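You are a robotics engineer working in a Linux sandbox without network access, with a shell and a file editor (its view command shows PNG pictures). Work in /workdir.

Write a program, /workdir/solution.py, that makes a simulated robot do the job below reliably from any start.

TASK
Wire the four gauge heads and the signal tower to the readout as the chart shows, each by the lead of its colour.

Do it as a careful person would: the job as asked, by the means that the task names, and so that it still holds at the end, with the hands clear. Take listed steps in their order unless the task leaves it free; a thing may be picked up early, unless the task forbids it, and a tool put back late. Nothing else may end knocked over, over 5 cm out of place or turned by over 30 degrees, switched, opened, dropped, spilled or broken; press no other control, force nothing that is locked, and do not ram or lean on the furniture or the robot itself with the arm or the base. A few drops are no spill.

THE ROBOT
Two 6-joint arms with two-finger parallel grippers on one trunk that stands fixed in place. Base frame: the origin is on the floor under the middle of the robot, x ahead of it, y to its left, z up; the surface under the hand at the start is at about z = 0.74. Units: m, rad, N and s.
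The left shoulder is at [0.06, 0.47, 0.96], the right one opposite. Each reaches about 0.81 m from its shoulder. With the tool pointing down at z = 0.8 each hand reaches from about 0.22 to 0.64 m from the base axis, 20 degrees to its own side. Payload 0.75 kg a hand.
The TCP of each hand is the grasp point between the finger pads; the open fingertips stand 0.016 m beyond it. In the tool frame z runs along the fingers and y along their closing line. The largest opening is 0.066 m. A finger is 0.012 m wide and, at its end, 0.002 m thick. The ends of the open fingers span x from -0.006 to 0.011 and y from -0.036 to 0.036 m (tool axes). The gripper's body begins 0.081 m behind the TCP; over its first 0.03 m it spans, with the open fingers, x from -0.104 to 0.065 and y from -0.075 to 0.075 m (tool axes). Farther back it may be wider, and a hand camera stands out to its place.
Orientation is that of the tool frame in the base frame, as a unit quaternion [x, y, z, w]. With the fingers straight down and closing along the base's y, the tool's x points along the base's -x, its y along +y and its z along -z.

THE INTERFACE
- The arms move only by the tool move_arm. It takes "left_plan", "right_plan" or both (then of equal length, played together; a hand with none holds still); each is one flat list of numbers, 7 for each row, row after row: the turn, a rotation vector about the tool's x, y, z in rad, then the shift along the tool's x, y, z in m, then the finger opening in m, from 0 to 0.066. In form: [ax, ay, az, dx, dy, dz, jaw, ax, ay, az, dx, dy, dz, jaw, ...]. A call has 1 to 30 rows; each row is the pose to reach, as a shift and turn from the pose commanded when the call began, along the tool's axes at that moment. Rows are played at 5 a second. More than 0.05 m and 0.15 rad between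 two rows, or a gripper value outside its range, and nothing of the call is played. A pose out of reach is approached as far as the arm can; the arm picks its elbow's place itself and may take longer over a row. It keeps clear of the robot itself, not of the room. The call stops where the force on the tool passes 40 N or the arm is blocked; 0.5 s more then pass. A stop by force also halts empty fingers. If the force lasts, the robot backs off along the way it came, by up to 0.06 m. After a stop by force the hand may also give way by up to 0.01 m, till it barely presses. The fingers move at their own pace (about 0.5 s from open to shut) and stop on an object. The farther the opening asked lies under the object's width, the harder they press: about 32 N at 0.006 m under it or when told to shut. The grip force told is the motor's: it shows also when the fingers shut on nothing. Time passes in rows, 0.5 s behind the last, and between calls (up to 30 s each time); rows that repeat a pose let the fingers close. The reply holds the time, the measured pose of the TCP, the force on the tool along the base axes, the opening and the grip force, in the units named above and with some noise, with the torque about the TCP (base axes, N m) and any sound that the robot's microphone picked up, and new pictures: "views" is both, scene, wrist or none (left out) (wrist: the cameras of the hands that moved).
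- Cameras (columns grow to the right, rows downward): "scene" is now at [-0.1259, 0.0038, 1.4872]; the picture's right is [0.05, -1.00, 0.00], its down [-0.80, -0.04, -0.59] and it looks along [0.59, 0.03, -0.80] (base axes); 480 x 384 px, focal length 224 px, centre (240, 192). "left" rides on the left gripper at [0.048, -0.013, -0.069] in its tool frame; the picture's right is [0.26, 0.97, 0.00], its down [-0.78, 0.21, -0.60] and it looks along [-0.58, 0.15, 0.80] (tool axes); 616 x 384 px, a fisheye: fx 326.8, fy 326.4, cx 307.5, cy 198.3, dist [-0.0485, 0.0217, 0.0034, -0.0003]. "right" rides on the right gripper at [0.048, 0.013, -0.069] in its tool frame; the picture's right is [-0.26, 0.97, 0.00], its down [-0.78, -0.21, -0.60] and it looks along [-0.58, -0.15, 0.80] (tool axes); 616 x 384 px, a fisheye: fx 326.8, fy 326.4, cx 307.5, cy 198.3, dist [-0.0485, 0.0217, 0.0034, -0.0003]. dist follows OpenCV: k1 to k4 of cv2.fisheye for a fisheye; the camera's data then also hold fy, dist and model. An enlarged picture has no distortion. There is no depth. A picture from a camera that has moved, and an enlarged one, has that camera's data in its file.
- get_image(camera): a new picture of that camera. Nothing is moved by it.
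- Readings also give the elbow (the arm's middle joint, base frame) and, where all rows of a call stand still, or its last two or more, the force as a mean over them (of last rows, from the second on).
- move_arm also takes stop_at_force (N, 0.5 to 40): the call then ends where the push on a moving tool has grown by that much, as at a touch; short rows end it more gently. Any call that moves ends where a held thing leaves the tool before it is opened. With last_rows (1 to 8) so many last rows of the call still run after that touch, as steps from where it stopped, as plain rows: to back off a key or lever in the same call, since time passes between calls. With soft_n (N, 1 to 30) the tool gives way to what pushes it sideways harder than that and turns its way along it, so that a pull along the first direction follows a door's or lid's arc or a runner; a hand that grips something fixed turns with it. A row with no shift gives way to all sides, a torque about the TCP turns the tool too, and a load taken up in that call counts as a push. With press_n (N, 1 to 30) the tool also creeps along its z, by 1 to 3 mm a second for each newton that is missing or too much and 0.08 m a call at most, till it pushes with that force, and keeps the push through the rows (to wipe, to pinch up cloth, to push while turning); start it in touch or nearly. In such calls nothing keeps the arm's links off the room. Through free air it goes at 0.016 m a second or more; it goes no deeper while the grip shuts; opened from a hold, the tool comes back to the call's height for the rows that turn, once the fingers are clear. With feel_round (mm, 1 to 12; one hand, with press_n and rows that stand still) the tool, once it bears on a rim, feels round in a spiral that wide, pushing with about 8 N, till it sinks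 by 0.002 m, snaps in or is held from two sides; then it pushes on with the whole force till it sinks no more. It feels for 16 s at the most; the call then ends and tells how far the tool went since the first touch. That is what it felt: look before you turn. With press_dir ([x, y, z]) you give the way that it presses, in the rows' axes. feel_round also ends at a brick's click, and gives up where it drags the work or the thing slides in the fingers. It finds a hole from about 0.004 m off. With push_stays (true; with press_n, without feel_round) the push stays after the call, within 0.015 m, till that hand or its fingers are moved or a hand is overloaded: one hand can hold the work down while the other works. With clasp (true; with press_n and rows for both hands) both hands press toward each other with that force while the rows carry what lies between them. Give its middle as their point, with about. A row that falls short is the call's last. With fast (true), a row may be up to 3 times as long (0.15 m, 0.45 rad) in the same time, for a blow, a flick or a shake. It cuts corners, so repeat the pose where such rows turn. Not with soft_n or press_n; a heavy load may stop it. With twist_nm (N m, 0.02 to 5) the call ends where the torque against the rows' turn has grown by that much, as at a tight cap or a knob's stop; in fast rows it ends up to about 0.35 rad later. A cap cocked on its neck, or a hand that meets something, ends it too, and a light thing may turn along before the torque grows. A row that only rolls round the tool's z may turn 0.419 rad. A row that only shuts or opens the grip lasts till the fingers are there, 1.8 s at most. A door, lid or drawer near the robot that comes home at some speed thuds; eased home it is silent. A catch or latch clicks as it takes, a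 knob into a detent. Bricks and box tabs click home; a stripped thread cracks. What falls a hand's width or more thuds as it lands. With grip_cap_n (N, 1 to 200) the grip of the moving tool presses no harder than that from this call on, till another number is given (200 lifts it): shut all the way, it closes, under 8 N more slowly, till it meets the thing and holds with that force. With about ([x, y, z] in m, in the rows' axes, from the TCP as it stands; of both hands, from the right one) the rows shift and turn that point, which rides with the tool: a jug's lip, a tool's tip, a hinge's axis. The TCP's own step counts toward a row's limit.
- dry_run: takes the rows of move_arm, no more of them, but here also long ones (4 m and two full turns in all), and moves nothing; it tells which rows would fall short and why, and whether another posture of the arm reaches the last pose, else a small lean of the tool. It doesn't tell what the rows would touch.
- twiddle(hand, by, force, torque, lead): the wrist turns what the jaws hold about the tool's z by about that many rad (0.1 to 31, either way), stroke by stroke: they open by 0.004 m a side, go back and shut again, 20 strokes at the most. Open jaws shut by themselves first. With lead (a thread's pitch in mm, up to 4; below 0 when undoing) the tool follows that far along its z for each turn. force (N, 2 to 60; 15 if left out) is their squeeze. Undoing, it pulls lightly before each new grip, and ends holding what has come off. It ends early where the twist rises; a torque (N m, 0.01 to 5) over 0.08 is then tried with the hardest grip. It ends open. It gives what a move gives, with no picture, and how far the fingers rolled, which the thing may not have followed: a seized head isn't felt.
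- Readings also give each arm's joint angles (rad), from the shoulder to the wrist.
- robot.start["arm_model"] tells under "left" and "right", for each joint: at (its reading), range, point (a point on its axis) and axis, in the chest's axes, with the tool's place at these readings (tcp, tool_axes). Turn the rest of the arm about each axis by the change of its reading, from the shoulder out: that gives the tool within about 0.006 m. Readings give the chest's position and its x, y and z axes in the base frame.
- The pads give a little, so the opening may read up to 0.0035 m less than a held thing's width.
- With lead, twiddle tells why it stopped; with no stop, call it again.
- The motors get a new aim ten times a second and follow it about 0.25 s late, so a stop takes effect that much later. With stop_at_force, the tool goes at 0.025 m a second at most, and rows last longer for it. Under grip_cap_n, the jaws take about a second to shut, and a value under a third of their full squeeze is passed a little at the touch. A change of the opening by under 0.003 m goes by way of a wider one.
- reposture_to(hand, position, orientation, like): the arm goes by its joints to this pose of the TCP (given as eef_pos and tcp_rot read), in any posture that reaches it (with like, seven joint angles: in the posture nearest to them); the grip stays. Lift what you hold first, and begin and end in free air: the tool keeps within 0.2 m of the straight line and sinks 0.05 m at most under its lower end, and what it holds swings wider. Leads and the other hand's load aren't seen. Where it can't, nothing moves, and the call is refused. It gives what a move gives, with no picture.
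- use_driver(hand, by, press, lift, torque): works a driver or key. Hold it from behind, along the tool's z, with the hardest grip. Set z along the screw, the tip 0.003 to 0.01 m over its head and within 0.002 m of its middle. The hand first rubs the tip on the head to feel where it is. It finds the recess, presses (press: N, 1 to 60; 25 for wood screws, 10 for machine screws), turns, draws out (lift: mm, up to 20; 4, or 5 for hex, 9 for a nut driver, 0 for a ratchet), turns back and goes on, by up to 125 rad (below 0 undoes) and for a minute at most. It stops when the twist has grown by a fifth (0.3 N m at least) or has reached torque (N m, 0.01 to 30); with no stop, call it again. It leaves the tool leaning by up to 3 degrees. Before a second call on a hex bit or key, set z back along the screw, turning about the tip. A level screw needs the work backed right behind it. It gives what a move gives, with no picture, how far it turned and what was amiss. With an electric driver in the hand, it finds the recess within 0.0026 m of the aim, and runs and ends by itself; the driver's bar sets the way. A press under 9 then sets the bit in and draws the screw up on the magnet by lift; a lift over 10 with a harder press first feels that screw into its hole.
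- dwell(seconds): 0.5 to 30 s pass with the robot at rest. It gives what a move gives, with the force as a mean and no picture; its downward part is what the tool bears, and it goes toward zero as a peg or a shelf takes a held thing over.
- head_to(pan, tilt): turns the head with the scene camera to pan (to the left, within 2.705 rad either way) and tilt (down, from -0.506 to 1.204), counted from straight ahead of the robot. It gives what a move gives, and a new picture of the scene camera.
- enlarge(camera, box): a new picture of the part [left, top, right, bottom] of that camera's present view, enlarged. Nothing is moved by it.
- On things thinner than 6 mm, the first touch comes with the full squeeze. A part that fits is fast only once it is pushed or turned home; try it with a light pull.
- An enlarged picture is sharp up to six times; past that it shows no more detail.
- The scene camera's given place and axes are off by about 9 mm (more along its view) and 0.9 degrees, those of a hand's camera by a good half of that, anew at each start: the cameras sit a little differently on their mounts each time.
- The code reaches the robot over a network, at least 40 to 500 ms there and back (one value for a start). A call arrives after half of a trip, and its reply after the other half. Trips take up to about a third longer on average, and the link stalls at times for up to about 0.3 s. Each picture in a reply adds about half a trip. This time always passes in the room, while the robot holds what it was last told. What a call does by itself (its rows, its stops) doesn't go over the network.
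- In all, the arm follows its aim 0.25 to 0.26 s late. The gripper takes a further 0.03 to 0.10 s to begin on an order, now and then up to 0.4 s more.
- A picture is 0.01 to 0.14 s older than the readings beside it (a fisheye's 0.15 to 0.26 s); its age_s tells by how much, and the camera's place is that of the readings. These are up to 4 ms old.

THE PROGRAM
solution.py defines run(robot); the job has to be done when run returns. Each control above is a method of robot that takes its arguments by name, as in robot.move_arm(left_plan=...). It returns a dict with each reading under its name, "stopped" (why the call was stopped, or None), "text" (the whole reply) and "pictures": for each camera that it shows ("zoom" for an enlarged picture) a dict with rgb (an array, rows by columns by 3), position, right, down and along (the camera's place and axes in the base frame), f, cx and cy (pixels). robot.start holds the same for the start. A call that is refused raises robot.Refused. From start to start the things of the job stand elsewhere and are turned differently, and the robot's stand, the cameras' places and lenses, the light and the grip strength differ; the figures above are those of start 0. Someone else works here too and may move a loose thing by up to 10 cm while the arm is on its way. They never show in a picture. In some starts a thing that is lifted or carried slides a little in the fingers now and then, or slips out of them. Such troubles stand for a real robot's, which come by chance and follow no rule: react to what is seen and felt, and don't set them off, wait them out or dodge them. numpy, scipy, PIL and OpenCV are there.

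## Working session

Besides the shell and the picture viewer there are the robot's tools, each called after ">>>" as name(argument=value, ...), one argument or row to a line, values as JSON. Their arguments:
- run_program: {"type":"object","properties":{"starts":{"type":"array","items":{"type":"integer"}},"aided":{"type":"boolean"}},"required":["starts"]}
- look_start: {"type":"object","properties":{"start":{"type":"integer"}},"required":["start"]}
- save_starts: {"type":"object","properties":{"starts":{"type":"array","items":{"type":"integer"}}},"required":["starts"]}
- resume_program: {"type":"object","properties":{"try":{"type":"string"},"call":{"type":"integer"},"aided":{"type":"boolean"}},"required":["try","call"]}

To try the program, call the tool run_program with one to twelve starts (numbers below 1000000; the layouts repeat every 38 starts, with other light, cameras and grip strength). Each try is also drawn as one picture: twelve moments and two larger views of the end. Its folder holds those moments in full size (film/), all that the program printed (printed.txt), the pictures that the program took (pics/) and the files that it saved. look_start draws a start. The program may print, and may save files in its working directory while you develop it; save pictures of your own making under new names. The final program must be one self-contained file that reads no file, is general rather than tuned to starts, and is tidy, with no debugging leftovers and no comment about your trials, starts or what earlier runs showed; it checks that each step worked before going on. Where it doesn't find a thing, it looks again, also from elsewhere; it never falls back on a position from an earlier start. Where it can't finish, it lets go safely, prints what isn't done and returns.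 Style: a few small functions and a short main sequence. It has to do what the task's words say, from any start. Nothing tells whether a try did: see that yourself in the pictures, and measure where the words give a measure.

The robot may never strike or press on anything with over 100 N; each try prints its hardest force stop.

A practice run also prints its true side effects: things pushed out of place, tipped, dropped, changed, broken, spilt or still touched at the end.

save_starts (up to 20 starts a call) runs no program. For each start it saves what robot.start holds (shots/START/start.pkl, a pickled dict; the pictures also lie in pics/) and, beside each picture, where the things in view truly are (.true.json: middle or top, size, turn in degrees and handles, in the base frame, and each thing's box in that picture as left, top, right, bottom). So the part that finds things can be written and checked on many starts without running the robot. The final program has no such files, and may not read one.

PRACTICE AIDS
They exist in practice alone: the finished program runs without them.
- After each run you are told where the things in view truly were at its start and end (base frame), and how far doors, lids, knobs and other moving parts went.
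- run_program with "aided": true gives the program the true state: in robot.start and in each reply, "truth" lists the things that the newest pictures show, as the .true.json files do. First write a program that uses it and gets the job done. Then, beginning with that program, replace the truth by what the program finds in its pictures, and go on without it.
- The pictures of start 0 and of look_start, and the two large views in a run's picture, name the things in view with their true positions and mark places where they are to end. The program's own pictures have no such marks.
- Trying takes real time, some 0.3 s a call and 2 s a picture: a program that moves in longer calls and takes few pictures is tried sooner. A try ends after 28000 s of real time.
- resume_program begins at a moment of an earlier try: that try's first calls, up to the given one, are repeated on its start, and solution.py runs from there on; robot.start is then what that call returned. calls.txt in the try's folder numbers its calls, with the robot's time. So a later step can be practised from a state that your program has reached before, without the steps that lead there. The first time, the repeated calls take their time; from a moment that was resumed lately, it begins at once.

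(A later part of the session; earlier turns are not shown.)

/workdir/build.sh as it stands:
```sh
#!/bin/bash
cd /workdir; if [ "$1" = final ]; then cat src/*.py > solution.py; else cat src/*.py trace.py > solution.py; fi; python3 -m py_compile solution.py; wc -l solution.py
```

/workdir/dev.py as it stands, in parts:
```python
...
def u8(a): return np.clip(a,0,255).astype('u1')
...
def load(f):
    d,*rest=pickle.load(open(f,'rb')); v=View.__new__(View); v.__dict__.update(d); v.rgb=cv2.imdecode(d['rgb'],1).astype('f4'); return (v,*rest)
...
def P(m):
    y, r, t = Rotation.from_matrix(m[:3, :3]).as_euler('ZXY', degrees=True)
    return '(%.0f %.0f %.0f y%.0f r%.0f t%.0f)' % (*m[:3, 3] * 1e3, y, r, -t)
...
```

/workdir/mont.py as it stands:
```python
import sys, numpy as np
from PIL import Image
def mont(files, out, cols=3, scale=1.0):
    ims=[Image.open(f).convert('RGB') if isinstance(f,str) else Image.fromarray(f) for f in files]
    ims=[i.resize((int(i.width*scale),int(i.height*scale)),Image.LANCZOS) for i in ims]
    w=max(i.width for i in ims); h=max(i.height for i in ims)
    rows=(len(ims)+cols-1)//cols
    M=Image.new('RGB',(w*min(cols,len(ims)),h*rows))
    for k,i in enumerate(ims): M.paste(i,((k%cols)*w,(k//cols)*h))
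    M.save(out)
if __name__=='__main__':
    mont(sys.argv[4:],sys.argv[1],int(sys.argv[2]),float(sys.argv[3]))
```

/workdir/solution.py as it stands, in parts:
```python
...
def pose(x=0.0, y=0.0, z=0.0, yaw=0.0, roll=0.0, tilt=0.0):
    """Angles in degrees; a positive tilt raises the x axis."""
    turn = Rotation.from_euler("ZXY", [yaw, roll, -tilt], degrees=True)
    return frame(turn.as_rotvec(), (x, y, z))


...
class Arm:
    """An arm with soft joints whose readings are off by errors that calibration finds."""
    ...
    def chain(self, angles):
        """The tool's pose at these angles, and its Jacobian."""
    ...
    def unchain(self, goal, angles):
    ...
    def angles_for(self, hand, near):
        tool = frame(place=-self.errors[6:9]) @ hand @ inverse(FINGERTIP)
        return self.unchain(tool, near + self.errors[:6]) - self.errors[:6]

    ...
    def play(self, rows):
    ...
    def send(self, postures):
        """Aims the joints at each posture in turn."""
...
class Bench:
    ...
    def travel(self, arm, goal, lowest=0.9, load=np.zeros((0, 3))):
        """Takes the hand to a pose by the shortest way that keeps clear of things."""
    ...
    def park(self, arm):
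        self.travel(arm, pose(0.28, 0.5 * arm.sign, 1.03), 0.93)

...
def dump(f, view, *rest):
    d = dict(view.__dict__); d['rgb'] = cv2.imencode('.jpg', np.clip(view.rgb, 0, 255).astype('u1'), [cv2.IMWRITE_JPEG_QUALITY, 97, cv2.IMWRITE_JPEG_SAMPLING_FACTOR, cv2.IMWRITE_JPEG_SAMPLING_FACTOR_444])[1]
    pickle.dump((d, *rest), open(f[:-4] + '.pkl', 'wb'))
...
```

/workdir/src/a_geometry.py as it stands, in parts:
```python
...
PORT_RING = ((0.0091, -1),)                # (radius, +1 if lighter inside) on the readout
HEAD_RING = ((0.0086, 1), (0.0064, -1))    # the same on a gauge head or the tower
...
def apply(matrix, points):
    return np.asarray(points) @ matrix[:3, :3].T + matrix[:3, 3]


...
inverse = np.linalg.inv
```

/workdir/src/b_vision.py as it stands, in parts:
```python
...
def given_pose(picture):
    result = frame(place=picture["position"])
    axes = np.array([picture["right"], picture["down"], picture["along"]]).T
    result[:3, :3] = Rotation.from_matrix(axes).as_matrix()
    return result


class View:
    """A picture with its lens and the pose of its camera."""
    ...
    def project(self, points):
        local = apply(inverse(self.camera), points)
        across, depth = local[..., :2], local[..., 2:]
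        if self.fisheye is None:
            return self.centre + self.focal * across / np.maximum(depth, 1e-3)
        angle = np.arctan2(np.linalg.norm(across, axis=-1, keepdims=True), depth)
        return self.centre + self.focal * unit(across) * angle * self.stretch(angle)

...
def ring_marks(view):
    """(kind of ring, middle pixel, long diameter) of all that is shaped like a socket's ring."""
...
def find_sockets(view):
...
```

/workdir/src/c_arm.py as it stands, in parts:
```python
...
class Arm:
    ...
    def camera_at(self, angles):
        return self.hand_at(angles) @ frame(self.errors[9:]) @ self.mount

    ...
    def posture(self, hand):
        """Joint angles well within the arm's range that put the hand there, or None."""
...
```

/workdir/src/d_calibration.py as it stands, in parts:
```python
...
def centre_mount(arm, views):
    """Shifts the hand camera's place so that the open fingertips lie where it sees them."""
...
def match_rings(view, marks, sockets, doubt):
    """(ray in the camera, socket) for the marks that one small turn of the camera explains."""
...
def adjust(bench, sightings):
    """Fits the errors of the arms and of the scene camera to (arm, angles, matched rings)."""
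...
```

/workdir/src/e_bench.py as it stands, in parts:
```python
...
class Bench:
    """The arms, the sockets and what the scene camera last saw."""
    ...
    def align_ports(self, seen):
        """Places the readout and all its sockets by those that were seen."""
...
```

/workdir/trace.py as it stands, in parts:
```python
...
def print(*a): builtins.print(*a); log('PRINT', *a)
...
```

```bash
cd /workdir && cat runs/015_start6/out.txt | cut -c1-200 | head -30; cat dev.py; python3 mont.py tmp/m.png 3 0.75 runs/015_start6/pics/0{21,23,26,28,31,33,36,38,41}_left.png
```

```text
[2]     go l 10 (280.0 500.0 1030.0 y-0.0 r0.0 t0.0) err [-0.2  0.4 -5.3] F [0.9, -0.5, 1.6] 0.0659
[3]     go r 7 (280.0 -500.0 1030.0 y0.0 r-0.0 t0.0) err [-0.1  0.9 -6.4] F [1.9, -0.2, 0.5] 0.0659
[16]   adjust 
[17]     go l 10 (303.1 174.9 960.0 y-14.3 r-10.0 t38.0) err [-1.9 -1.9  4. ] F [0.1, 0.0, 2.0] 0.0659
[19]     go l 3 (358.4 110.6 880.0 y-4.3 r-20.0 t30.0) err [-3.  -1.1  1.1] F [-2.2, 2.7, 1.7] 0.0659
[21]     go l 6 (350.7 141.2 890.0 y35.7 r-10.0 t25.0) err [-0.5 -0.2 -2.2] F [-1.1, 3.2, -0.9] 0.0659
[23]     go l 5 (382.1 158.9 940.0 y60.7 r-0.0 t12.0) err [-0.6 -1.8 -0.9] F [-3.4, 3.6, -1.3] 0.0659
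[25]     go l 12 (369.6 260.1 850.0 y-4.3 r10.0 t20.0) err [-1.2 -2.2  0.8] F [0.4, -0.9, 2.3] 0.0659
[27]     go l 6 (376.3 349.9 890.0 y5.7 r-15.0 t15.0) err [-0.4 -2.1  0.6] F [3.3, -1.5, -0.7] 0.0659
[29]     go l 9 (367.4 230.2 890.0 y-49.3 r0.0 t30.0) err [-0.1 -0.6 -0.5] F [-2.7, 0.9, 0.4] 0.0659
[31]     go l 5 (388.1 238.7 940.0 y-79.3 r0.0 t20.0) err [-1.   0.7 -1. ] F [-3.1, 1.2, -1.4] 0.0659
[33]     go l 11 (292.4 165.6 830.0 y-34.3 r0.0 t18.0) err [-0.  -1.4  3.9] F [0.5, -0.8, 1.7] 0.0659
[35]     go l 11 (280.0 500.0 1030.0 y-0.0 r0.0 t0.0) err [-1.4  1.7 -4.7] F [-2.6, 0.2, -1.3] 0.0659
[35]   adjust 8:4.69
[35]   adjust 8:4.69 4:1.80
[35] PRINT CRASH Setback('the left hand saw too few sockets')
[35] Traceback (most recent call last):
  File "solution.py", line 1352, in _
    try: old(Proxy(robot))
         ~~~^^^^^^^^^^^^^^
  File "solution.py", line 1253, in run
    read_station(bench)
    ~~~~~~~~~~~~^^^^^^^
  File "solution.py", line 1280, in <lambda>
    new = lambda *a, **k: f(old, *a, **k)
                          ~^^^^^^^^^^^^^^
  File "solution.py", line 1319, in _
    try: old(b)
         ~~~^^^
  File "solution.py", line 925, in read_station
import glob, pickle, time, sys
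exec(''.join(open(f).read() for f in sorted(glob.glob('/workdir/src/*.py'))))
from mont import mont
np.set_printoptions(precision=3,suppress=True,linewidth=170)
def u8(a): return np.clip(a,0,255).astype('u1')
def g3(a): return np.dstack([u8(a*255)]*3)
def load(f):
    d,*rest=pickle.load(open(f,'rb')); v=View.__new__(View); v.__dict__.update(d); v.rgb=cv2.imdecode(d['rgb'],1).astype('f4'); return (v,*rest)
def bench_at(f):
    import os
    v,st=load(f)
    class R:
        start=pickle.load(open(os.path.dirname(f)+'/start.pkl','rb'))
        def head_to(s,**k): return s.start
    b=Bench(R()); b.photograph=lambda *a: v
    S=sorted([Socket(x[0],(PORT_RING,HEAD_RING)[x[1]-1],x[2],x[-2]=='black' and x[1]==2,*x[-2:]) for x in st['sockets']],key=lambda s:-s.at[1,3])
    b.ports=[s for s in S if s.ring is PORT_RING]; b.heads=[s for s in S if s.ring is HEAD_RING]; b.align_ports(b.ports)
    for a,e,m in zip(b.arms,st['errors'],st['mounts']): a.errors,a.mount=e,m
    return b,v
def P(m):
    y, r, t = Rotation.from_matrix(m[:3, :3]).as_euler('ZXY', degrees=True)
    return '(%.0f %.0f %.0f y%.0f r%.0f t%.0f)' % (*m[:3, 3] * 1e3, y, r, -t)
def M(m): return m and ' '.join([m.pick.arm.side,m.plug.colour,P(m.pick.at),P(m.pick.grip),'direct' if m.direct else 'SHIFT',P(m.place.at)])
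```

View /workdir/tmp/m.png

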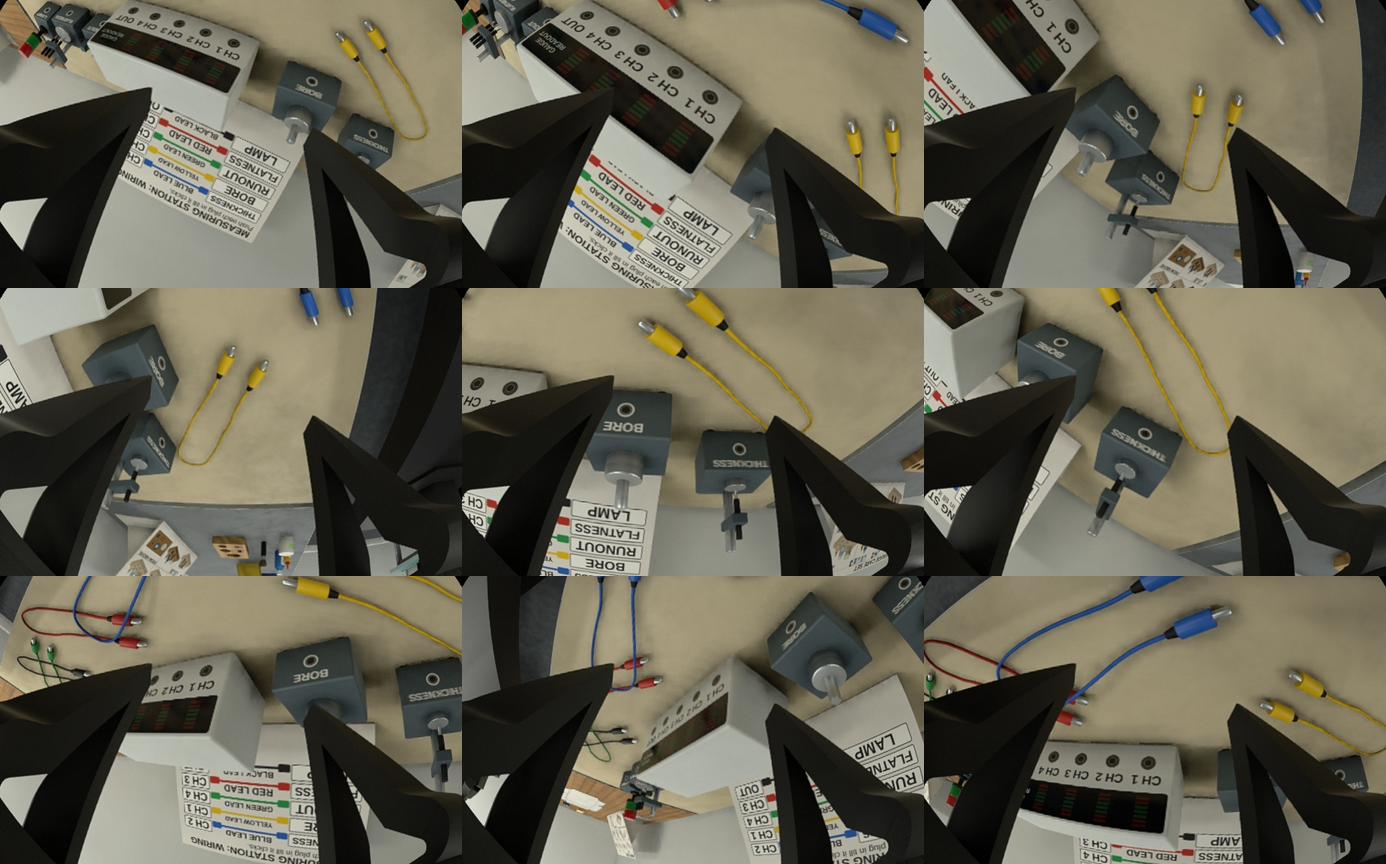

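```bash
cd /workdir && cat runs/015_start6/pics/021_left.json | head -c 600; echo; cat > t8.py <<'EOF'
from dev import *
import json
def shots_of(d, b, arm):
    out=[]; m0=arm.mount.copy(); q=arm.angles
    for f in sorted(glob.glob(d+'/pics/*_%s.png'%arm.side))[1:10]:
        j=json.load(open(f[:-4]+'.json')); j=j.get('camera',j) if isinstance(j.get('camera'),dict) else j
        pic={**b.robot.start['pictures'][arm.side], **j, 'rgb':cv2.imread(f)[...,::-1]}
        hand=given_pose(pic)@inverse(m0); q=arm.posture(hand)
        v=View(pic,arm.camera_at(q)); out.append((q,v,ring_marks(v),f))
    return out
def setup(d):
    v,st=load(glob.glob(d+'/v*_station.pkl')[0])
    class R:
        start=pickle.load(open(d+'/start.pkl','rb'))
        def head_to(s,**k):
            j=json.load(open(sorted(glob.glob(d+'/pics/*_scene.json'))[2]))
            return {'pictures':{'scene':{**s.start['pictures']['scene'],**j}}}
    b=Bench(R()); v.camera=b.camera
    S=sorted(find_sockets(v),key=lambda s:-s.at[1,3])
    b.ports=[s for s in S if s.ring is PORT_RING]; b.heads=[s for s in S if s.ring is HEAD_RING]; b.align_ports(b.ports)
    return b,v
if __name__=='__main__':
    d=sys.argv[1]; b,v=setup(d); print([P(s.at) for s in b.sockets])
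    adjust(b,[]); b.align_ports(b.ports); print([P(s.at) for s in b.sockets])
    arm=b.arms[0]; shots=shots_of(d,b,arm); m0=arm.mount.copy(); centre_mount(arm,[s[1] for s in shots]); print(m0[:3,3],arm.mount[:3,3])
    ims=[]
    for q,view,marks,f in sorted(shots,key=lambda s:-len(s[2])):
        view.camera=arm.camera_at(q); m=match_rings(view,marks,b.sockets,0.09) if marks else []
        im=u8(view.rgb).copy()
        for r,p,s in marks: cv2.circle(im,tuple(map(int,p)),int(s/2+3),(255,0,0) if r is PORT_RING else (0,255,0),1)
        for s in b.sockets: cv2.drawMarker(im,tuple(map(int,view.project(s.at[:3,3]))),(255,0,255),0,8)
        for r,s in m: cv2.line(im,tuple(map(int,view.project(s.at[:3,3]))),tuple(map(int,view.project(apply(view.camera,r)))),(0,255,255),1)
        ims.append(im); print(f,len(marks),len(m))
    cv2.imwrite('tmp/m.png',np.vstack([np.hstack(ims[k:k+2]) for k in (0,2)])[...,::-1])
EOF
python3 t8.py runs/015_start6
```

```text
{"position": [0.217, 0.1888, 1.0085], "right": [0.0366, 0.9419, -0.3339], "down": [0.3261, 0.3045, 0.8949], "along": [0.9447, -0.1416, -0.2959], "f": 326.8, "cx": 307.5, "cy": 198.3, "fy": 326.4, "dist": [-0.0485, 0.0217, 0.0034, -0.0003], "model": "fisheye", "age_s": 0.202}
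['(478 102 770 y-4 r0 t-0)', '(475 56 770 y-4 r0 t-0)', '(471 10 770 y-4 r0 t-0)', '(468 -36 770 y-4 r0 t-0)', '(464 -82 770 y-4 r0 t-0)', '(542 373 770 y10 r0 t-0)', '(492 230 770 y7 r0 t-0)', '(519 -187 770 y-6 r0 t-0)', '(504 -302 770 y-9 r0 t-0)', '(505 -410 770 y-18 r0 t-0)']
['(478 102 770 y-4 r0 t-0)', '(475 56 770 y-4 r0 t-0)', '(471 10 770 y-4 r0 t-0)', '(468 -36 770 y-4 r0 t-0)', '(464 -82 770 y-4 r0 t-0)', '(542 373 770 y10 r0 t-0)', '(492 230 770 y7 r0 t-0)', '(519 -187 770 y-6 r0 t-0)', '(504 -302 770 y-9 r0 t-0)', '(505 -410 770 y-18 r0 t-0)']
[-0.041 -0.014  0.086] [-0.04  -0.013  0.082]
runs/015_start6/pics/021_left.png 12 8
runs/015_start6/pics/023_left.png 9 5
runs/015_start6/pics/031_left.png 7 4
runs/015_start6/pics/036_left.png 6 4
runs/015_start6/pics/038_left.png 6 5
runs/015_start6/pics/041_left.png 6 4
runs/015_start6/pics/026_left.png 4 3
runs/015_start6/pics/033_left.png 4 3
runs/015_start6/pics/028_left.png 2 2
```

View /workdir/tmp/m.png

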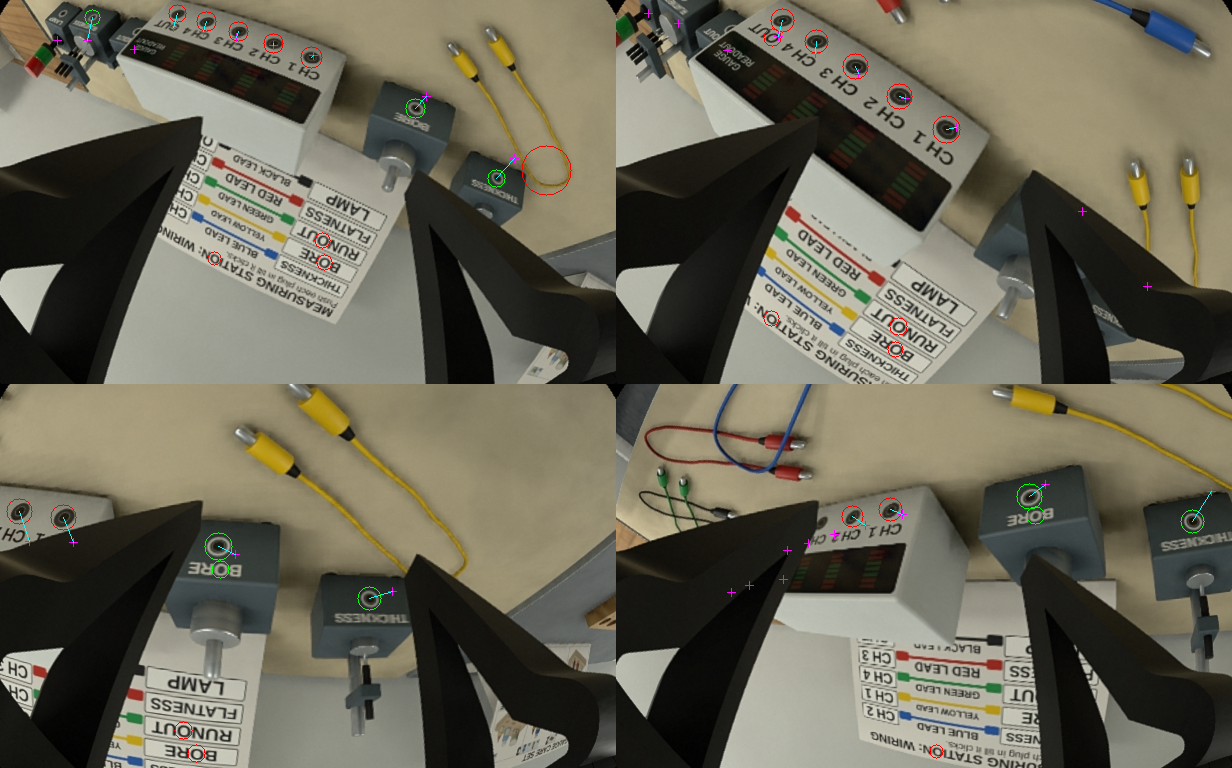

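```bash
cd /workdir && awk -F'[][]' '$2>=255 && $2<=303' runs/015_start2/out.txt | grep -v TEXT | cut -c1-190
```

```text
[263] SURVEY v042_survey.jpg done 5 plugs 4 t 473
[263] MOVE left yellow (246.2 233.0 747.3 y-71.1 r-16.0 t0.0) grip (-21.0 0.0 -4.4 y-0.0 r0.0 t15.0) direct (509.3 315.8 770.0 y21.6 r-18.0 t-0.0) costs 0.8 0.5 tangle 0.09
[264]     go l 18 (250.0 256.5 786.4 y-71.1 r-16.0 t15.0) err [-0.1 -1.3  0.7] F [2.4, -0.8, 1.2] 0.0256
[265]     go l 1 (246.1 255.1 772.0 y-71.1 r-16.0 t15.0) err [-0.7 -0.2 -0.4] F [0.9, -0.5, 1.7] 0.0256
[266]   plug v043_yellow.jpg (248.7 225.4 747.2 y-70.7 r-0.0 t1.8) d (8.0 -0.1 -0.1 y0.5 r-0.0 t1.8) f 0.85 hand in plug (-28.2 6.7 25.2 y-0.2 r-16.0 t12.9)
[267]     go l 1 (245.3 246.4 760.3 y-70.7 r-16.0 t15.0) err [-0.7  0.7  0.6] F [-2.3, 1.7, 1.3] 0.0256
[268]   plug v044_yellow.jpg (249.0 225.2 747.5 y-70.6 r-0.0 t1.6) d (0.3 0.1 0.3 y0.1 r-0.0 t1.6) f 0.83 hand in plug (-21.8 3.2 14.0 y0.3 r-15.8 t13.5)
[269]     go l 1 (243.2 245.4 751.9 y-70.6 r-16.0 t15.0) err [-0.  -0.1 -0.2] F [-1.5, 2.0, 2.0] 0.0256
[270]     go l 1 (240.8 244.6 743.2 y-70.6 r-16.0 t15.0) err [ 2.7 -0.6  3.3] F [0.4, 4.9, 19.1] 0.0248
[272]     go l 2 (251.2 248.2 781.7 y-70.6 r-16.0 t15.0) err [-1.8 -0.5 -0.2] F [-1.2, -0.3, -3.7] 0.0136
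[273]   plug v045_yellow.jpg (257.9 229.9 785.6 y-69.5 r-16.1 t0.2) d (-1.3 0.9 0.1 y1.1 r-0.0 t0.6) f 0.67 hand in plug (-19.7 -0.5 -4.3 y-1.1 r-0.0 t14.4)
[274]     go l 16 (462.8 295.5 766.0 y20.4 r-18.0 t14.7) err [-6.3  0.6 -3.3] F [-1.0, 1.1, 1.6] 0.0136
[275]     go l 1 (467.5 297.3 766.0 y20.4 r-18.0 t14.7) err [-1.7 -0.4 -0.8] F [-2.4, 1.6, 0.7] 0.0136
[276]   plug v046_yellow.jpg (483.5 305.6 769.0 y20.9 r-17.8 t-0.6) d (-0.1 -0.2 0.0 y-0.6 r-0.0 t-0.2) f 0.69 hand in plug (-19.6 -0.5 -4.4 y-0.6 r-0.0 t14.5)
[276]   ring2 v047_ring.jpg (508.6 310.5 770.4 y21.4 r0.0 t-0.0) d (-2.6 -4.7 0.4 y-0.3 r0.0 t-0.0) f 0.72
[277]     go l 1 (471.4 294.0 766.4 y20.8 r-18.0 t14.7) err [ 0.   0.3 -0.9] F [-2.7, 1.8, 1.2] 0.0136
[278]   plug v048_yellow.jpg (489.0 303.2 769.5 y21.4 r-18.2 t-0.2) d (-0.1 0.0 0.1 y0.0 r-0.0 t0.0) f 0.70 hand in plug (-19.6 -0.5 -4.5 y-0.6 r-0.0 t14.5)
[278]   ring2 v049_ring.jpg (509.0 310.7 770.5 y21.7 r0.0 t-0.0) d (0.4 0.1 0.1 y0.4 r0.0 t-0.0) f 0.84
[279]     go l 1 (474.8 295.1 766.4 y21.1 r-18.0 t14.7) err [-1.  -0.7  0.2] F [-3.3, 0.6, 0.8] 0.0136
[280]     go l 1 (477.6 296.2 766.4 y21.1 r-18.0 t14.7) err [-1.1 -1.7 -0.2] F [-3.0, 0.3, 0.0] 0.0136
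[281]     go l 1 (477.6 296.2 766.4 y21.1 r-18.0 t14.7) err [ 0.5 -1.3  0.4] F [-3.3, 1.0, -0.1] 0.0136
[281]   before (-15.0 -1.2 0.3 y0.5 r-18.3 t-0.3)
[282]     go l 1 (481.3 297.7 766.4 y21.1 r-18.0 t14.7) err [-0.7 -0.1 -0.1] F [-5.6, 1.1, 3.1] 0.0136
[283]     go l 1 (484.1 298.8 766.4 y21.1 r-18.0 t14.7) err [-2.  -0.7  0. ] F [-6.9, 1.9, 4.3] 0.0136
[284]     go l 1 (486.8 299.9 766.4 y21.1 r-18.0 t14.7) err [-1.8 -0.6 -0.3] F [-8.0, 2.8, 6.4] 0.0136
[285]     go l 1 (489.3 301.9 767.0 y21.1 r-18.0 t14.7) err [-4.  -2.6 -0.7] F [-9.7, 1.5, 4.0] 0.0136
[286]     go l 1 (491.8 303.7 766.5 y21.1 r-18.0 t14.7) err [-4.7 -4.5 -1. ] F [-12.3, 1.2, 6.7] 0.0136
[287]     go l 1 (494.2 305.8 767.2 y21.1 r-18.0 t14.7) err [-6.9 -6.4 -2.1] F [-12.7, 2.7, 6.9] 0.0136
[288]     go l 1 (495.4 308.0 767.9 y21.1 r-18.0 t14.7) err [-8.2 -8.4 -3.4] F [-11.3, -0.6, 1.5] 0.0136
[289]     go l 1 (497.2 309.0 766.4 y21.1 r-18.0 t14.7) err [-9.8 -9.4 -2.5] F [-14.2, 1.1, 8.2] 0.0136
[290]     go l 1 (498.6 310.9 767.7 y21.1 r-18.0 t14.7) err [-11.3 -11.3  -3.6] F [-12.4, -0.5, 2.7] 0.0136
[291]     go l 1 (500.3 312.0 766.7 y21.1 r-18.0 t14.7) err [-12.4 -12.6  -3.6] F [-17.8, 0.9, 9.3] 0.0136
[292]     go l 2 (501.6 314.3 768.3 y21.1 r-18.0 t14.7) err [-13.8 -15.   -5.1] F [-11.9, -0.8, -1.0] 0.0136
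[293]     go l 2 (503.3 315.2 766.7 y21.1 r-18.0 t14.7) err [-14.6 -15.7  -4.3] F [-21.0, 0.6, 10.0] 0.0136
[294]     go l 2 (504.6 317.4 768.3 y21.1 r-18.0 t14.7) err [-16.1 -17.9  -5.9] F [-15.2, -4.2, 1.1] 0.0136
[295]     go l 2 (506.7 317.7 766.7 y21.1 r-18.0 t14.7) err [-17.7 -18.   -4.7] F [-22.7, -1.9, 11.2] 0.0136
[296]     go l 2 (508.0 319.7 768.3 y21.1 r-18.0 t14.7) err [-19.2 -20.1  -6.3] F [-20.2, -1.3, 5.3] 0.0136
[297]     go l 2 (509.4 321.7 768.4 y21.1 r-18.0 t14.7) err [-20.5 -21.8  -6.4] F [-22.0, -1.9, 6.3] 0.0136
[298]     go l 2 (510.8 323.6 768.9 y21.1 r-18.0 t14.7) err [-21.5 -24.1  -6.6] F [-21.3, -1.8, 6.0] 0.0136
[299]     go l 2 (512.2 325.5 769.2 y21.1 r-18.0 t14.7) err [-22.7 -25.6  -7.1] F [-21.6, -2.8, 6.6] 0.0136
[300]     go l 2 (513.7 327.1 769.8 y21.1 r-18.0 t14.7) err [-24.  -27.   -7.6] F [-22.4, -2.7, 8.0] 0.0136
[301]     go l 2 (515.1 328.9 771.0 y21.1 r-18.0 t14.7) err [-25.2 -28.6  -8.6] F [-19.7, -4.8, 0.4] 0.0136
[301]   HOME yellow 2 left (-1.8 -2.1 -4.8 y-2.8 r-17.0 t-2.7) False [-19.7, -4.8, 0.4]
[302]     go l 2 (462.7 290.3 766.4 y21.1 r-18.0 t14.7) err [ 1.1 -2.2 -2.1] F [3.9, -1.7, -3.0] 0.0136
[302] PRINT Looking again: the yellow plug did not click.
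[303]     go l 18 (238.3 252.4 745.1 y-71.1 r-16.0 t15.0) err [ 7.3 -2.1  1.6] F [1.6, 0.2, 2.2] 0.0134
```

```bash
cd /workdir && awk -F'[][]' '$2>=240 && $2<=290' runs/015_start4/out.txt | grep -v TEXT | cut -c1-190
```

```text
[240]     go l 1 (365.8 301.4 752.8 y-93.3 r0.0 t15.0) err [-0.9  0.1 -1.3] F [-0.4, -0.6, 0.9] 0.0285
[241]     go l 1 (365.8 301.4 743.8 y-93.3 r0.0 t15.0) err [-0.8  0.3 -0.2] F [-1.7, 1.0, 1.5] 0.0285
[243]     go l 3 (365.8 301.4 783.8 y-93.3 r0.0 t15.0) err [-0.2 -0.3 -2.5] F [-1.3, -0.9, -3.3] 0.0137
[244]   plug v036_yellow.jpg (364.7 280.5 786.6 y-93.2 r-0.4 t0.5) d (-0.3 0.4 1.0 y0.3 r-0.0 t0.6) f 0.74 hand in plug (-20.7 -0.2 -5.2 y-0.3 r-0.0 t14.4)
[245]     go l 19 (509.6 239.9 765.2 y20.0 r-18.0 t14.5) err [-4.2  2.1 -1.7] F [-1.9, 2.2, 1.3] 0.0137
[246]     go l 1 (514.3 241.6 765.2 y20.0 r-18.0 t14.5) err [-1.6 -1.2 -0.6] F [-3.4, 2.3, 0.0] 0.0137
[247]   plug v037_yellow.jpg (531.4 249.3 769.4 y20.1 r-17.7 t-0.1) d (-0.1 0.0 0.2 y-0.3 r0.0 t0.2) f 0.72 hand in plug (-20.6 -0.4 -5.3 y-0.0 r-0.0 t14.3)
[247]   ring2 v038_ring.jpg (557.1 259.6 770.5 y21.0 r0.0 t-0.0) d (-0.4 0.2 0.5 y0.6 r0.0 t-0.0) f 1.00
[248]     go l 1 (518.9 242.9 765.6 y20.9 r-18.0 t14.3) err [-1.4 -0.6 -0.7] F [-3.1, 1.6, 1.3] 0.0137
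[249]   plug v039_yellow.jpg (536.0 251.4 769.7 y21.2 r-17.9 t-0.4) d (-0.0 -0.0 0.0 y-0.1 r0.0 t0.0) f 0.74 hand in plug (-20.6 -0.3 -5.3 y0.1 r-0.0 t14.2)
[249]   ring2 v040_ring.jpg (556.6 260.3 770.4 y21.2 r0.0 t-0.0) d (-0.2 0.8 -0.2 y0.3 r0.0 t-0.0) f 0.86
[250]     go l 1 (521.4 244.4 765.4 y21.3 r-18.0 t14.2) err [-1.4 -0.4 -1. ] F [-4.3, 2.0, 1.4] 0.0137
[251]     go l 1 (521.4 244.4 765.4 y21.3 r-18.0 t14.2) err [ 1.  -0.8  0. ] F [1.9, -1.3, -1.3] 0.0137
[252]     go l 1 (524.2 245.5 765.4 y21.3 r-18.0 t14.2) err [-1.4  0.1 -1.7] F [-2.9, 1.7, 1.5] 0.0137
[253]     go l 1 (524.2 245.5 765.4 y21.3 r-18.0 t14.2) err [1.8 0.1 0.8] F [-1.9, 1.2, -1.8] 0.0137
[253]   before (-13.3 -0.5 0.9 y0.2 r-18.0 t0.1)
[254]     go l 1 (527.9 247.0 765.4 y21.3 r-18.0 t14.2) err [-1.3 -0.9 -1.3] F [-4.3, 1.7, 1.3] 0.0137
[255]     go l 1 (530.7 248.1 765.4 y21.3 r-18.0 t14.2) err [-3.9 -2.1 -1.1] F [-8.1, 3.7, 3.8] 0.0137
[256]     go l 1 (533.5 249.1 765.4 y21.3 r-18.0 t14.2) err [-6.2 -4.2 -2.2] F [-12.4, 4.1, 5.0] 0.0137
[256]   HOME yellow 2 left (-12.3 -1.7 -2.5 y0.2 r-17.6 t-0.8) False [-12.4, 4.1, 5.0]
[257]     go l 1 (509.3 239.7 765.4 y21.3 r-18.0 t14.2) err [ 1.2 -2.6  0.3] F [4.2, -2.1, -2.8] 0.0137
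[258]     go l 1 (513.9 241.5 765.4 y21.3 r-18.0 t14.2) err [-0.5  1.2  0.4] F [-2.5, 1.2, 0.9] 0.0137
[259]   plug v041_yellow.jpg (531.4 252.5 772.0 y22.0 r-18.2 t3.5) d (-0.3 0.1 1.3 y0.5 r-0.0 t3.4) f 0.72 hand in plug (-20.7 -0.3 -5.3 y-0.4 r-0.0 t10.8)
[259]   ring2 v042_ring.jpg (557.3 261.1 770.7 y21.3 r0.0 t-0.0) d (0.9 0.5 0.4 y0.1 r0.0 t-0.0) f 0.85
[260]     go l 1 (519.1 244.2 765.7 y20.9 r-18.0 t11.0) err [-0.1 -0.1 -0.3] F [-3.2, 0.9, 0.5] 0.0137
[261]   plug v043_yellow.jpg (537.6 253.4 770.4 y21.4 r-18.0 t0.0) d (0.0 -0.0 0.0 y-0.1 r0.0 t0.1) f 0.72 hand in plug (-20.7 -0.3 -5.3 y-0.4 r-0.0 t10.7)
[261]   ring2 v044_ring.jpg (556.7 259.9 770.5 y21.1 r0.0 t-0.0) d (-1.0 -0.9 -0.3 y-0.2 r0.0 t-0.0) f 0.82
[262]     go l 1 (521.3 244.2 763.5 y20.7 r-18.0 t10.8) err [ 0.4 -1.4 -0.1] F [-4.4, 1.5, 0.8] 0.0137
[263]     go l 1 (521.3 244.2 763.5 y20.7 r-18.0 t10.8) err [ 0.8 -1.4  0.3] F [1.6, -1.2, -2.1] 0.0137
[264]     go l 1 (524.1 245.2 763.5 y20.7 r-18.0 t10.8) err [-0.7  1.  -1.3] F [-3.3, 2.2, 1.3] 0.0137
[265]     go l 1 (524.1 245.2 763.5 y20.7 r-18.0 t10.8) err [ 1.2 -0.4  0.3] F [-0.1, 0.4, -1.2] 0.0137
[265]   before (-14.0 -0.8 -1.7 y0.0 r-18.1 t-0.1)
[266]     go l 1 (527.8 246.7 763.5 y20.7 r-18.0 t10.8) err [-1.6 -1.6 -0.7] F [-5.2, 2.6, 0.8] 0.0137
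[267]     go l 1 (530.6 247.8 763.5 y20.7 r-18.0 t10.8) err [-4.1 -3.2 -1.6] F [-8.8, 1.2, 3.3] 0.0137
[268]     go l 1 (533.4 248.8 763.5 y20.7 r-18.0 t10.8) err [-6.7 -5.4 -2.8] F [-9.5, 2.3, 2.7] 0.0137
[268]   HOME yellow 2 left (-13.1 -2.9 -5.0 y-0.3 r-17.4 t-0.8) False [-9.5, 2.3, 2.7]
[269]     go l 1 (509.1 239.5 765.5 y20.7 r-18.0 t10.8) err [ 1.4 -1.9 -0. ] F [4.1, -2.1, -2.5] 0.0137
[270]     go l 1 (513.8 241.3 765.5 y20.7 r-18.0 t10.8) err [ 0.3 -0.4 -0.3] F [-3.9, 1.2, 1.0] 0.0137
[271]   plug v045_yellow.jpg (532.8 250.1 770.1 y21.0 r-18.1 t-0.0) d (0.0 0.1 -0.0 y0.1 r-0.0 t0.0) f 0.70 hand in plug (-20.8 -0.3 -5.3 y-0.4 r-0.0 t10.6)
[271]   ring2 v046_ring.jpg (556.4 259.7 770.2 y21.2 r0.0 t-0.0) d (-0.4 -0.1 -0.2 y0.1 r0.0 t-0.0) f 0.96
[272]     go l 1 (518.1 242.8 765.3 y20.7 r-18.0 t10.8) err [ 0.1  0.2 -0.3] F [-4.3, 1.2, 1.0] 0.0137
[273]   plug v047_yellow.jpg (536.9 252.2 769.9 y21.2 r-18.1 t-0.2) d (-0.0 -0.0 0.1 y-0.0 r0.0 t0.0) f 0.74 hand in plug (-20.7 -0.3 -5.3 y-0.4 r-0.0 t10.6)
[273]   ring2 v048_ring.jpg (556.7 259.9 770.3 y21.2 r0.0 t-0.0) d (0.3 0.1 0.1 y0.0 r0.0 t-0.0) f 0.85
[274]     go l 1 (521.2 244.1 767.4 y20.7 r-18.0 t10.7) err [-1.   0.3 -0.5] F [-0.9, 1.0, -0.7] 0.0137
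[275]     go l 1 (524.0 245.1 767.4 y20.7 r-18.0 t10.7) err [-0.6  0.3  0.4] F [-3.8, 1.8, 0.4] 0.0137
[275]   before (-15.5 0.5 2.4 y-0.0 r-17.8 t-0.0)
[276]     go l 1 (527.8 246.6 767.4 y20.7 r-18.0 t10.7) err [-1.  -0.3 -0.6] F [-4.5, 1.9, 1.0] 0.0137
[277]     go l 1 (530.6 247.7 767.4 y20.7 r-18.0 t10.7) err [-2.3 -0.2 -1.3] F [-6.9, 1.4, 2.1] 0.0137
[278]     go l 1 (533.3 248.8 767.4 y20.7 r-18.0 t10.7) err [-2.8 -0.5 -1.2] F [-7.2, 3.0, 1.7] 0.0137
[279]     go l 1 (535.9 250.6 766.9 y20.7 r-18.0 t10.7) err [-4.  -1.9 -1.1] F [-11.5, 3.8, 5.4] 0.0137
[280]     go l 1 (538.1 253.2 767.8 y20.7 r-18.0 t10.7) err [-5.8 -4.1 -2. ] F [-11.5, 3.0, 4.5] 0.0137
[281]     go l 1 (540.4 255.6 768.4 y20.7 r-18.0 t10.7) err [-7.6 -6.2 -2.6] F [-12.9, 3.2, 5.5] 0.0137
[282]     go l 1 (541.6 257.8 769.4 y20.7 r-18.0 t10.7) err [-9.1 -8.1 -3.1] F [-5.7, -0.3, -6.7] 0.0137
[283]     go l 1 (543.7 257.9 767.8 y20.7 r-18.0 t10.7) err [-10.7  -8.2  -1.8] F [-12.2, 2.2, 3.9] 0.0137
[284]     go l 1 (545.2 259.8 768.2 y20.7 r-18.0 t10.7) err [-11.8 -10.1  -2.3] F [-14.2, 2.9, 5.7] 0.0137
[285]     go l 1 (546.5 262.0 769.3 y20.7 r-18.0 t10.7) err [-12.8 -12.1  -3.5] F [-15.9, 2.0, 5.0] 0.0137
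[286]     go l 2 (547.7 264.2 770.1 y20.7 r-18.0 t10.7) err [-14.3 -14.3  -4.1] F [-14.9, 1.5, 4.9] 0.0137
[287]     go l 2 (549.1 266.2 770.8 y20.7 r-18.0 t10.7) err [-15.5 -16.1  -4.7] F [-12.5, 0.2, -0.4] 0.0137
[288]     go l 2 (550.8 267.4 769.5 y20.7 r-18.0 t10.7) err [-13.4 -15.7  -4. ] F [-11.4, 0.4, 3.9] 0.0137
[288]   HOME yellow 2 left (-0.0 0.7 -0.3 y-1.2 r-17.4 t-1.2) True [-11.4, 0.4, 3.9]
[289]     go l 1 (537.4 251.8 765.4 y19.5 r-17.4 t9.6) err [ 0.2 -0.1  0. ] F [-3.8, 1.2, 0.9] 0.0137
```

```bash
cd /workdir && head -c 900 runs/015_start4/calls.txt; echo; cat > exp_lag.py <<'EOF'

import pickle
def run(robot):
    bench = Bench(robot); data = []
    old = Arm.take
    def take(self, reply):
        old(self, reply); self.torque = np.array(reply[self.side + "_torque"]); self.t = reply['time_s']
    Arm.take = take
    for arm in bench.arms: bench.park(arm)
    for arm, start in ((bench.arms[0], pose(0.48, 0.24, 0.93, 21, -18, 14)), (bench.arms[1], pose(0.33, -0.02, 0.80, 0, 0, 20))):
        bench.travel(arm, start, 0.95)
        def rec(tag):
            data.append((arm.side, tag, arm.t, arm.unchain(arm.aim, arm.angles), arm.angles.copy(), arm.force, arm.torque, arm.chain(arm.angles)[1], arm.hand))
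        for step, n in ((0.001, 30), (0.002, 16), (0.003, 12), (0.005, 8)):
            arm.send([arm.angles_for(start @ pose(-0.01), arm.angles)]); rec(('back', step))
            for k in range(n):
                arm.send([arm.angles_for(start @ pose(k * step), arm.angles)]); rec(('step', step))
            for k in range(3):
                arm.play([np.eye(4)] * 5); rec(('wait', step))
        bench.park(arm)
    pickle.dump(data, open('data.pkl', 'wb'))
EOF
cat src/*.py exp_lag.py > solution.py
```

```text
1 1.1 s head_to
2 3.6 s move_arm
3 6.5 s move_arm
4 6.5 s get_image
5 6.7 s enlarge
6 6.8 s enlarge
7 6.9 s enlarge
8 7.0 s enlarge
9 7.2 s enlarge
10 7.3 s enlarge
11 7.4 s enlarge
12 7.5 s enlarge
13 7.6 s enlarge
14 7.8 s enlarge
15 7.9 s enlarge
16 8.0 s enlarge
17 12.9 s move_arm
18 13.0 s get_image
19 14.6 s move_arm
20 14.6 s get_image
21 16.8 s move_arm
22 16.9 s get_image
23 18.9 s move_arm
24 19.0 s get_image
25 22.5 s move_arm
26 22.5 s get_image
27 24.8 s move_arm
28 24.8 s get_image
29 27.7 s move_arm
30 27.7 s get_image
31 29.7 s move_arm
32 29.8 s get_image
33 33.1 s move_arm
34 33.1 s get_image
35 36.4 s move_arm
36 40.4 s move_arm
37 40.5 s get_image
38 42.1 s move_arm
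39 42.2 s get_image
40 44.6 s move_arm
41 44.7 s get_image
42 46.6 s move_arm
43 46.7 s get_image
44 50.2 s move_arm
45 50.2 s get_image
46 52.4 s move_arm
47 52.5 s get_image
48 55.1 s move_arm
49 55.2 s 
```

>>> run_program(
  starts=[4,5],
)

```text
start 4: the program ran to its end; ended at 196 s after 171 calls; force stops 0; side effects: none; picture: runs/016_start4/film.png
truly, at the start (base frame, m): blue lead middle [0.364, -0.033, 0.744]; blue plug middle [0.289, 0.085, 0.747], turned 23.0 degrees; blue plug middle [0.335, 0.095, 0.747], turned 29.0 degrees; yellow lead middle [0.443, 0.411, 0.743]; yellow plug middle [0.37, 0.295, 0.747], turned -18.0 degrees; yellow plug middle [0.41, 0.278, 0.747], turned 154.0 degrees; green lead middle [0.369, -0.272, 0.744]; green plug middle [0.286, -0.163, 0.747], turned 27.0 degrees; green plug middle [0.324, -0.143, 0.747], turned 29.0 degrees; red lead middle [0.386, 0.036, 0.743]; red plug middle [0.37, 0.172, 0.747], turned 173.0 degrees; red plug middle [0.414, 0.17, 0.747], turned 173.0 degrees; black lead middle [0.385, -0.28, 0.745]; black plug middle [0.408, -0.14, 0.747], turned 164.0 degrees; black plug middle [0.445, -0.166, 0.747], turned -11.0 degrees; gauge readout middle [0.541, 0.063, 0.8], turned -87.0 degrees
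truly, at the end (base frame, m): blue lead middle [0.364, -0.033, 0.744]; blue plug middle [0.289, 0.085, 0.747], turned 23.0 degrees; blue plug middle [0.335, 0.095, 0.747], turned 29.0 degrees; yellow lead middle [0.443, 0.411, 0.743]; yellow plug middle [0.37, 0.295, 0.747], turned -18.0 degrees; yellow plug middle [0.41, 0.278, 0.747], turned 154.0 degrees; green lead middle [0.369, -0.272, 0.744]; green plug middle [0.286, -0.163, 0.747], turned 27.0 degrees; green plug middle [0.324, -0.143, 0.747], turned 29.0 degrees; red lead middle [0.386, 0.036, 0.743]; red plug middle [0.37, 0.172, 0.747], turned 173.0 degrees; red plug middle [0.414, 0.17, 0.747], turned 173.0 degrees; black lead middle [0.385, -0.28, 0.745]; black plug middle [0.408, -0.14, 0.747], turned 164.0 degrees; black plug middle [0.445, -0.166, 0.747], turned -11.0 degrees; thickness head middle [0.556, 0.424, 0.815], turned -83.0 degrees

start 5: the program ran to its end; ended at 231 s after 171 calls; force stops 0; side effects: none; picture: runs/016_start5/film.png
truly, at the start (base frame, m): blue lead middle [0.363, 0.071, 0.743]; blue plug middle [0.303, 0.193, 0.747], turned -168.0 degrees; blue plug middle [0.344, 0.206, 0.747], turned 28.0 degrees; yellow lead middle [0.429, 0.336, 0.743]; yellow plug middle [0.404, 0.208, 0.747], turned -11.0 degrees; yellow plug middle [0.446, 0.198, 0.747], turned 165.0 degrees; green lead middle [0.348, -0.351, 0.743]; green plug middle [0.298, -0.225, 0.747], turned -172.0 degrees; green plug middle [0.341, -0.216, 0.747], turned 18.0 degrees; red lead middle [0.333, -0.112, 0.743]; red plug middle [0.387, 0.013, 0.747], turned 141.0 degrees; red plug middle [0.424, -0.011, 0.747], turned 140.0 degrees; black lead middle [0.463, -0.323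, 0.743]; black plug middle [0.419, -0.195, 0.747], turned -175.0 degrees; black plug middle [0.462, -0.187, 0.747], turned 16.0 degrees; gauge readout middle [0.539, 0.015, 0.8], turned -87.0 degrees
truly, at the end (base frame, m): blue lead middle [0.363, 0.071, 0.743]; blue plug middle [0.303, 0.193, 0.747], turned -168.0 degrees; blue plug middle [0.344, 0.206, 0.747], turned 28.0 degrees; yellow lead middle [0.429, 0.336, 0.743]; yellow plug middle [0.404, 0.208, 0.747], turned -11.0 degrees; yellow plug middle [0.446, 0.198, 0.747], turned 165.0 degrees; green lead middle [0.348, -0.351, 0.743]; green plug middle [0.298, -0.225, 0.747], turned -172.0 degrees; green plug middle [0.341, -0.216, 0.747], turned 18.0 degrees; red lead middle [0.333, -0.112, 0.743]; red plug middle [0.387, 0.013, 0.747], turned 141.0 degrees; red plug middle [0.424, -0.011, 0.747], turned 140.0 degrees; black lead middle [0.463, -0.323, 0.743]; black plug middle [0.419, -0.195, 0.747], turned -175.0 degrees; black plug middle [0.462, -0.187, 0.747], turned 16.0 degrees; thickness head middle [0.511, 0.351, 0.815], turned -76.0 degrees
```

```bash
cd /workdir && ./build.sh >/dev/null; python3 -c "import matplotlib; print(matplotlib.__version__)"; cat > an7.py <<'EOF'
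import pickle, numpy as np, cv2, sys
np.set_printoptions(precision=1,suppress=True,linewidth=170)
def plot(series,w=420,h=130,lim=None):
    im=np.full((h,w,3),255,'u1'); lo,hi=lim or (min(s.min() for s in series),max(s.max() for s in series))
    y=lambda v:int(h-5-(v-lo)/(hi-lo+1e-9)*(h-10))
    cv2.line(im,(0,y(0)),(w,y(0)),(200,200,200))
    for s,c in zip(series,[(200,0,0),(0,0,200),(0,150,0)]):
        p=[(int(5+k*(w-10)/len(s)),y(v)) for k,v in enumerate(s)]
        cv2.polylines(im,[np.array(p)],False,c,1,cv2.LINE_AA)
        for q in p: cv2.circle(im,q,1,c,-1)
    cv2.putText(im,'%.1f..%.1f'%(lo,hi),(3,12),0,0.4,(0,0,0)); cv2.rectangle(im,(0,0),(w-1,h-1),(0,0,0)); return im
if __name__=='__main__':
  cols=[]
  for d in sys.argv[1:]:
    D=pickle.load(open(d+'/data.pkl','rb'))
    for side in ('left','right'):
        R=[r for r in D if r[0]==side]; lag=np.array([r[3]-r[4] for r in R])*1e3; q=np.array([r[4] for r in R])*1e3
        tau=np.array([r[7].T@np.r_[r[6],r[5]] for r in R])
        print(d,side,'k',[round(-np.polyfit(lag[:,j]/1e3,tau[:,j],1)[0]) for j in range(6)],'dq/mm',(q[30]-q[20])/10)
        cols.append(np.vstack([plot([lag[:,j]],380) for j in range(6)]))
  cv2.imwrite('tmp/m.png',np.hstack(cols))
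EOF
python3 an7.py runs/016_start4 runs/016_start5
```

```text
runs/016_start4 left k [17, -4, 121, 0, -73, -1] dq/mm [-1.7  1.9 -3.6  0.8  1.8 -2. ]
runs/016_start4 right k [-23, 21, 88, -15, -72, 0] dq/mm [-1.8  1.  -3.2  0.7  1.7 -2.7]
runs/016_start5 left k [38, 8, 107, 0, -89, -2] dq/mm [-1.8  2.1 -4.3  0.7  2.5 -2. ]
runs/016_start5 right k [28, 26, 47, -3, -30, 0] dq/mm [-1.7  0.7 -3.6  0.6  1.7 -2.7]Traceback (most recent call last):
  File "<string>", line 1, in <module>
    import matplotlib; print(matplotlib.__version__)
    ^^^^^^^^^^^^^^^^^
ModuleNotFoundError: No module named 'matplotlib'
```

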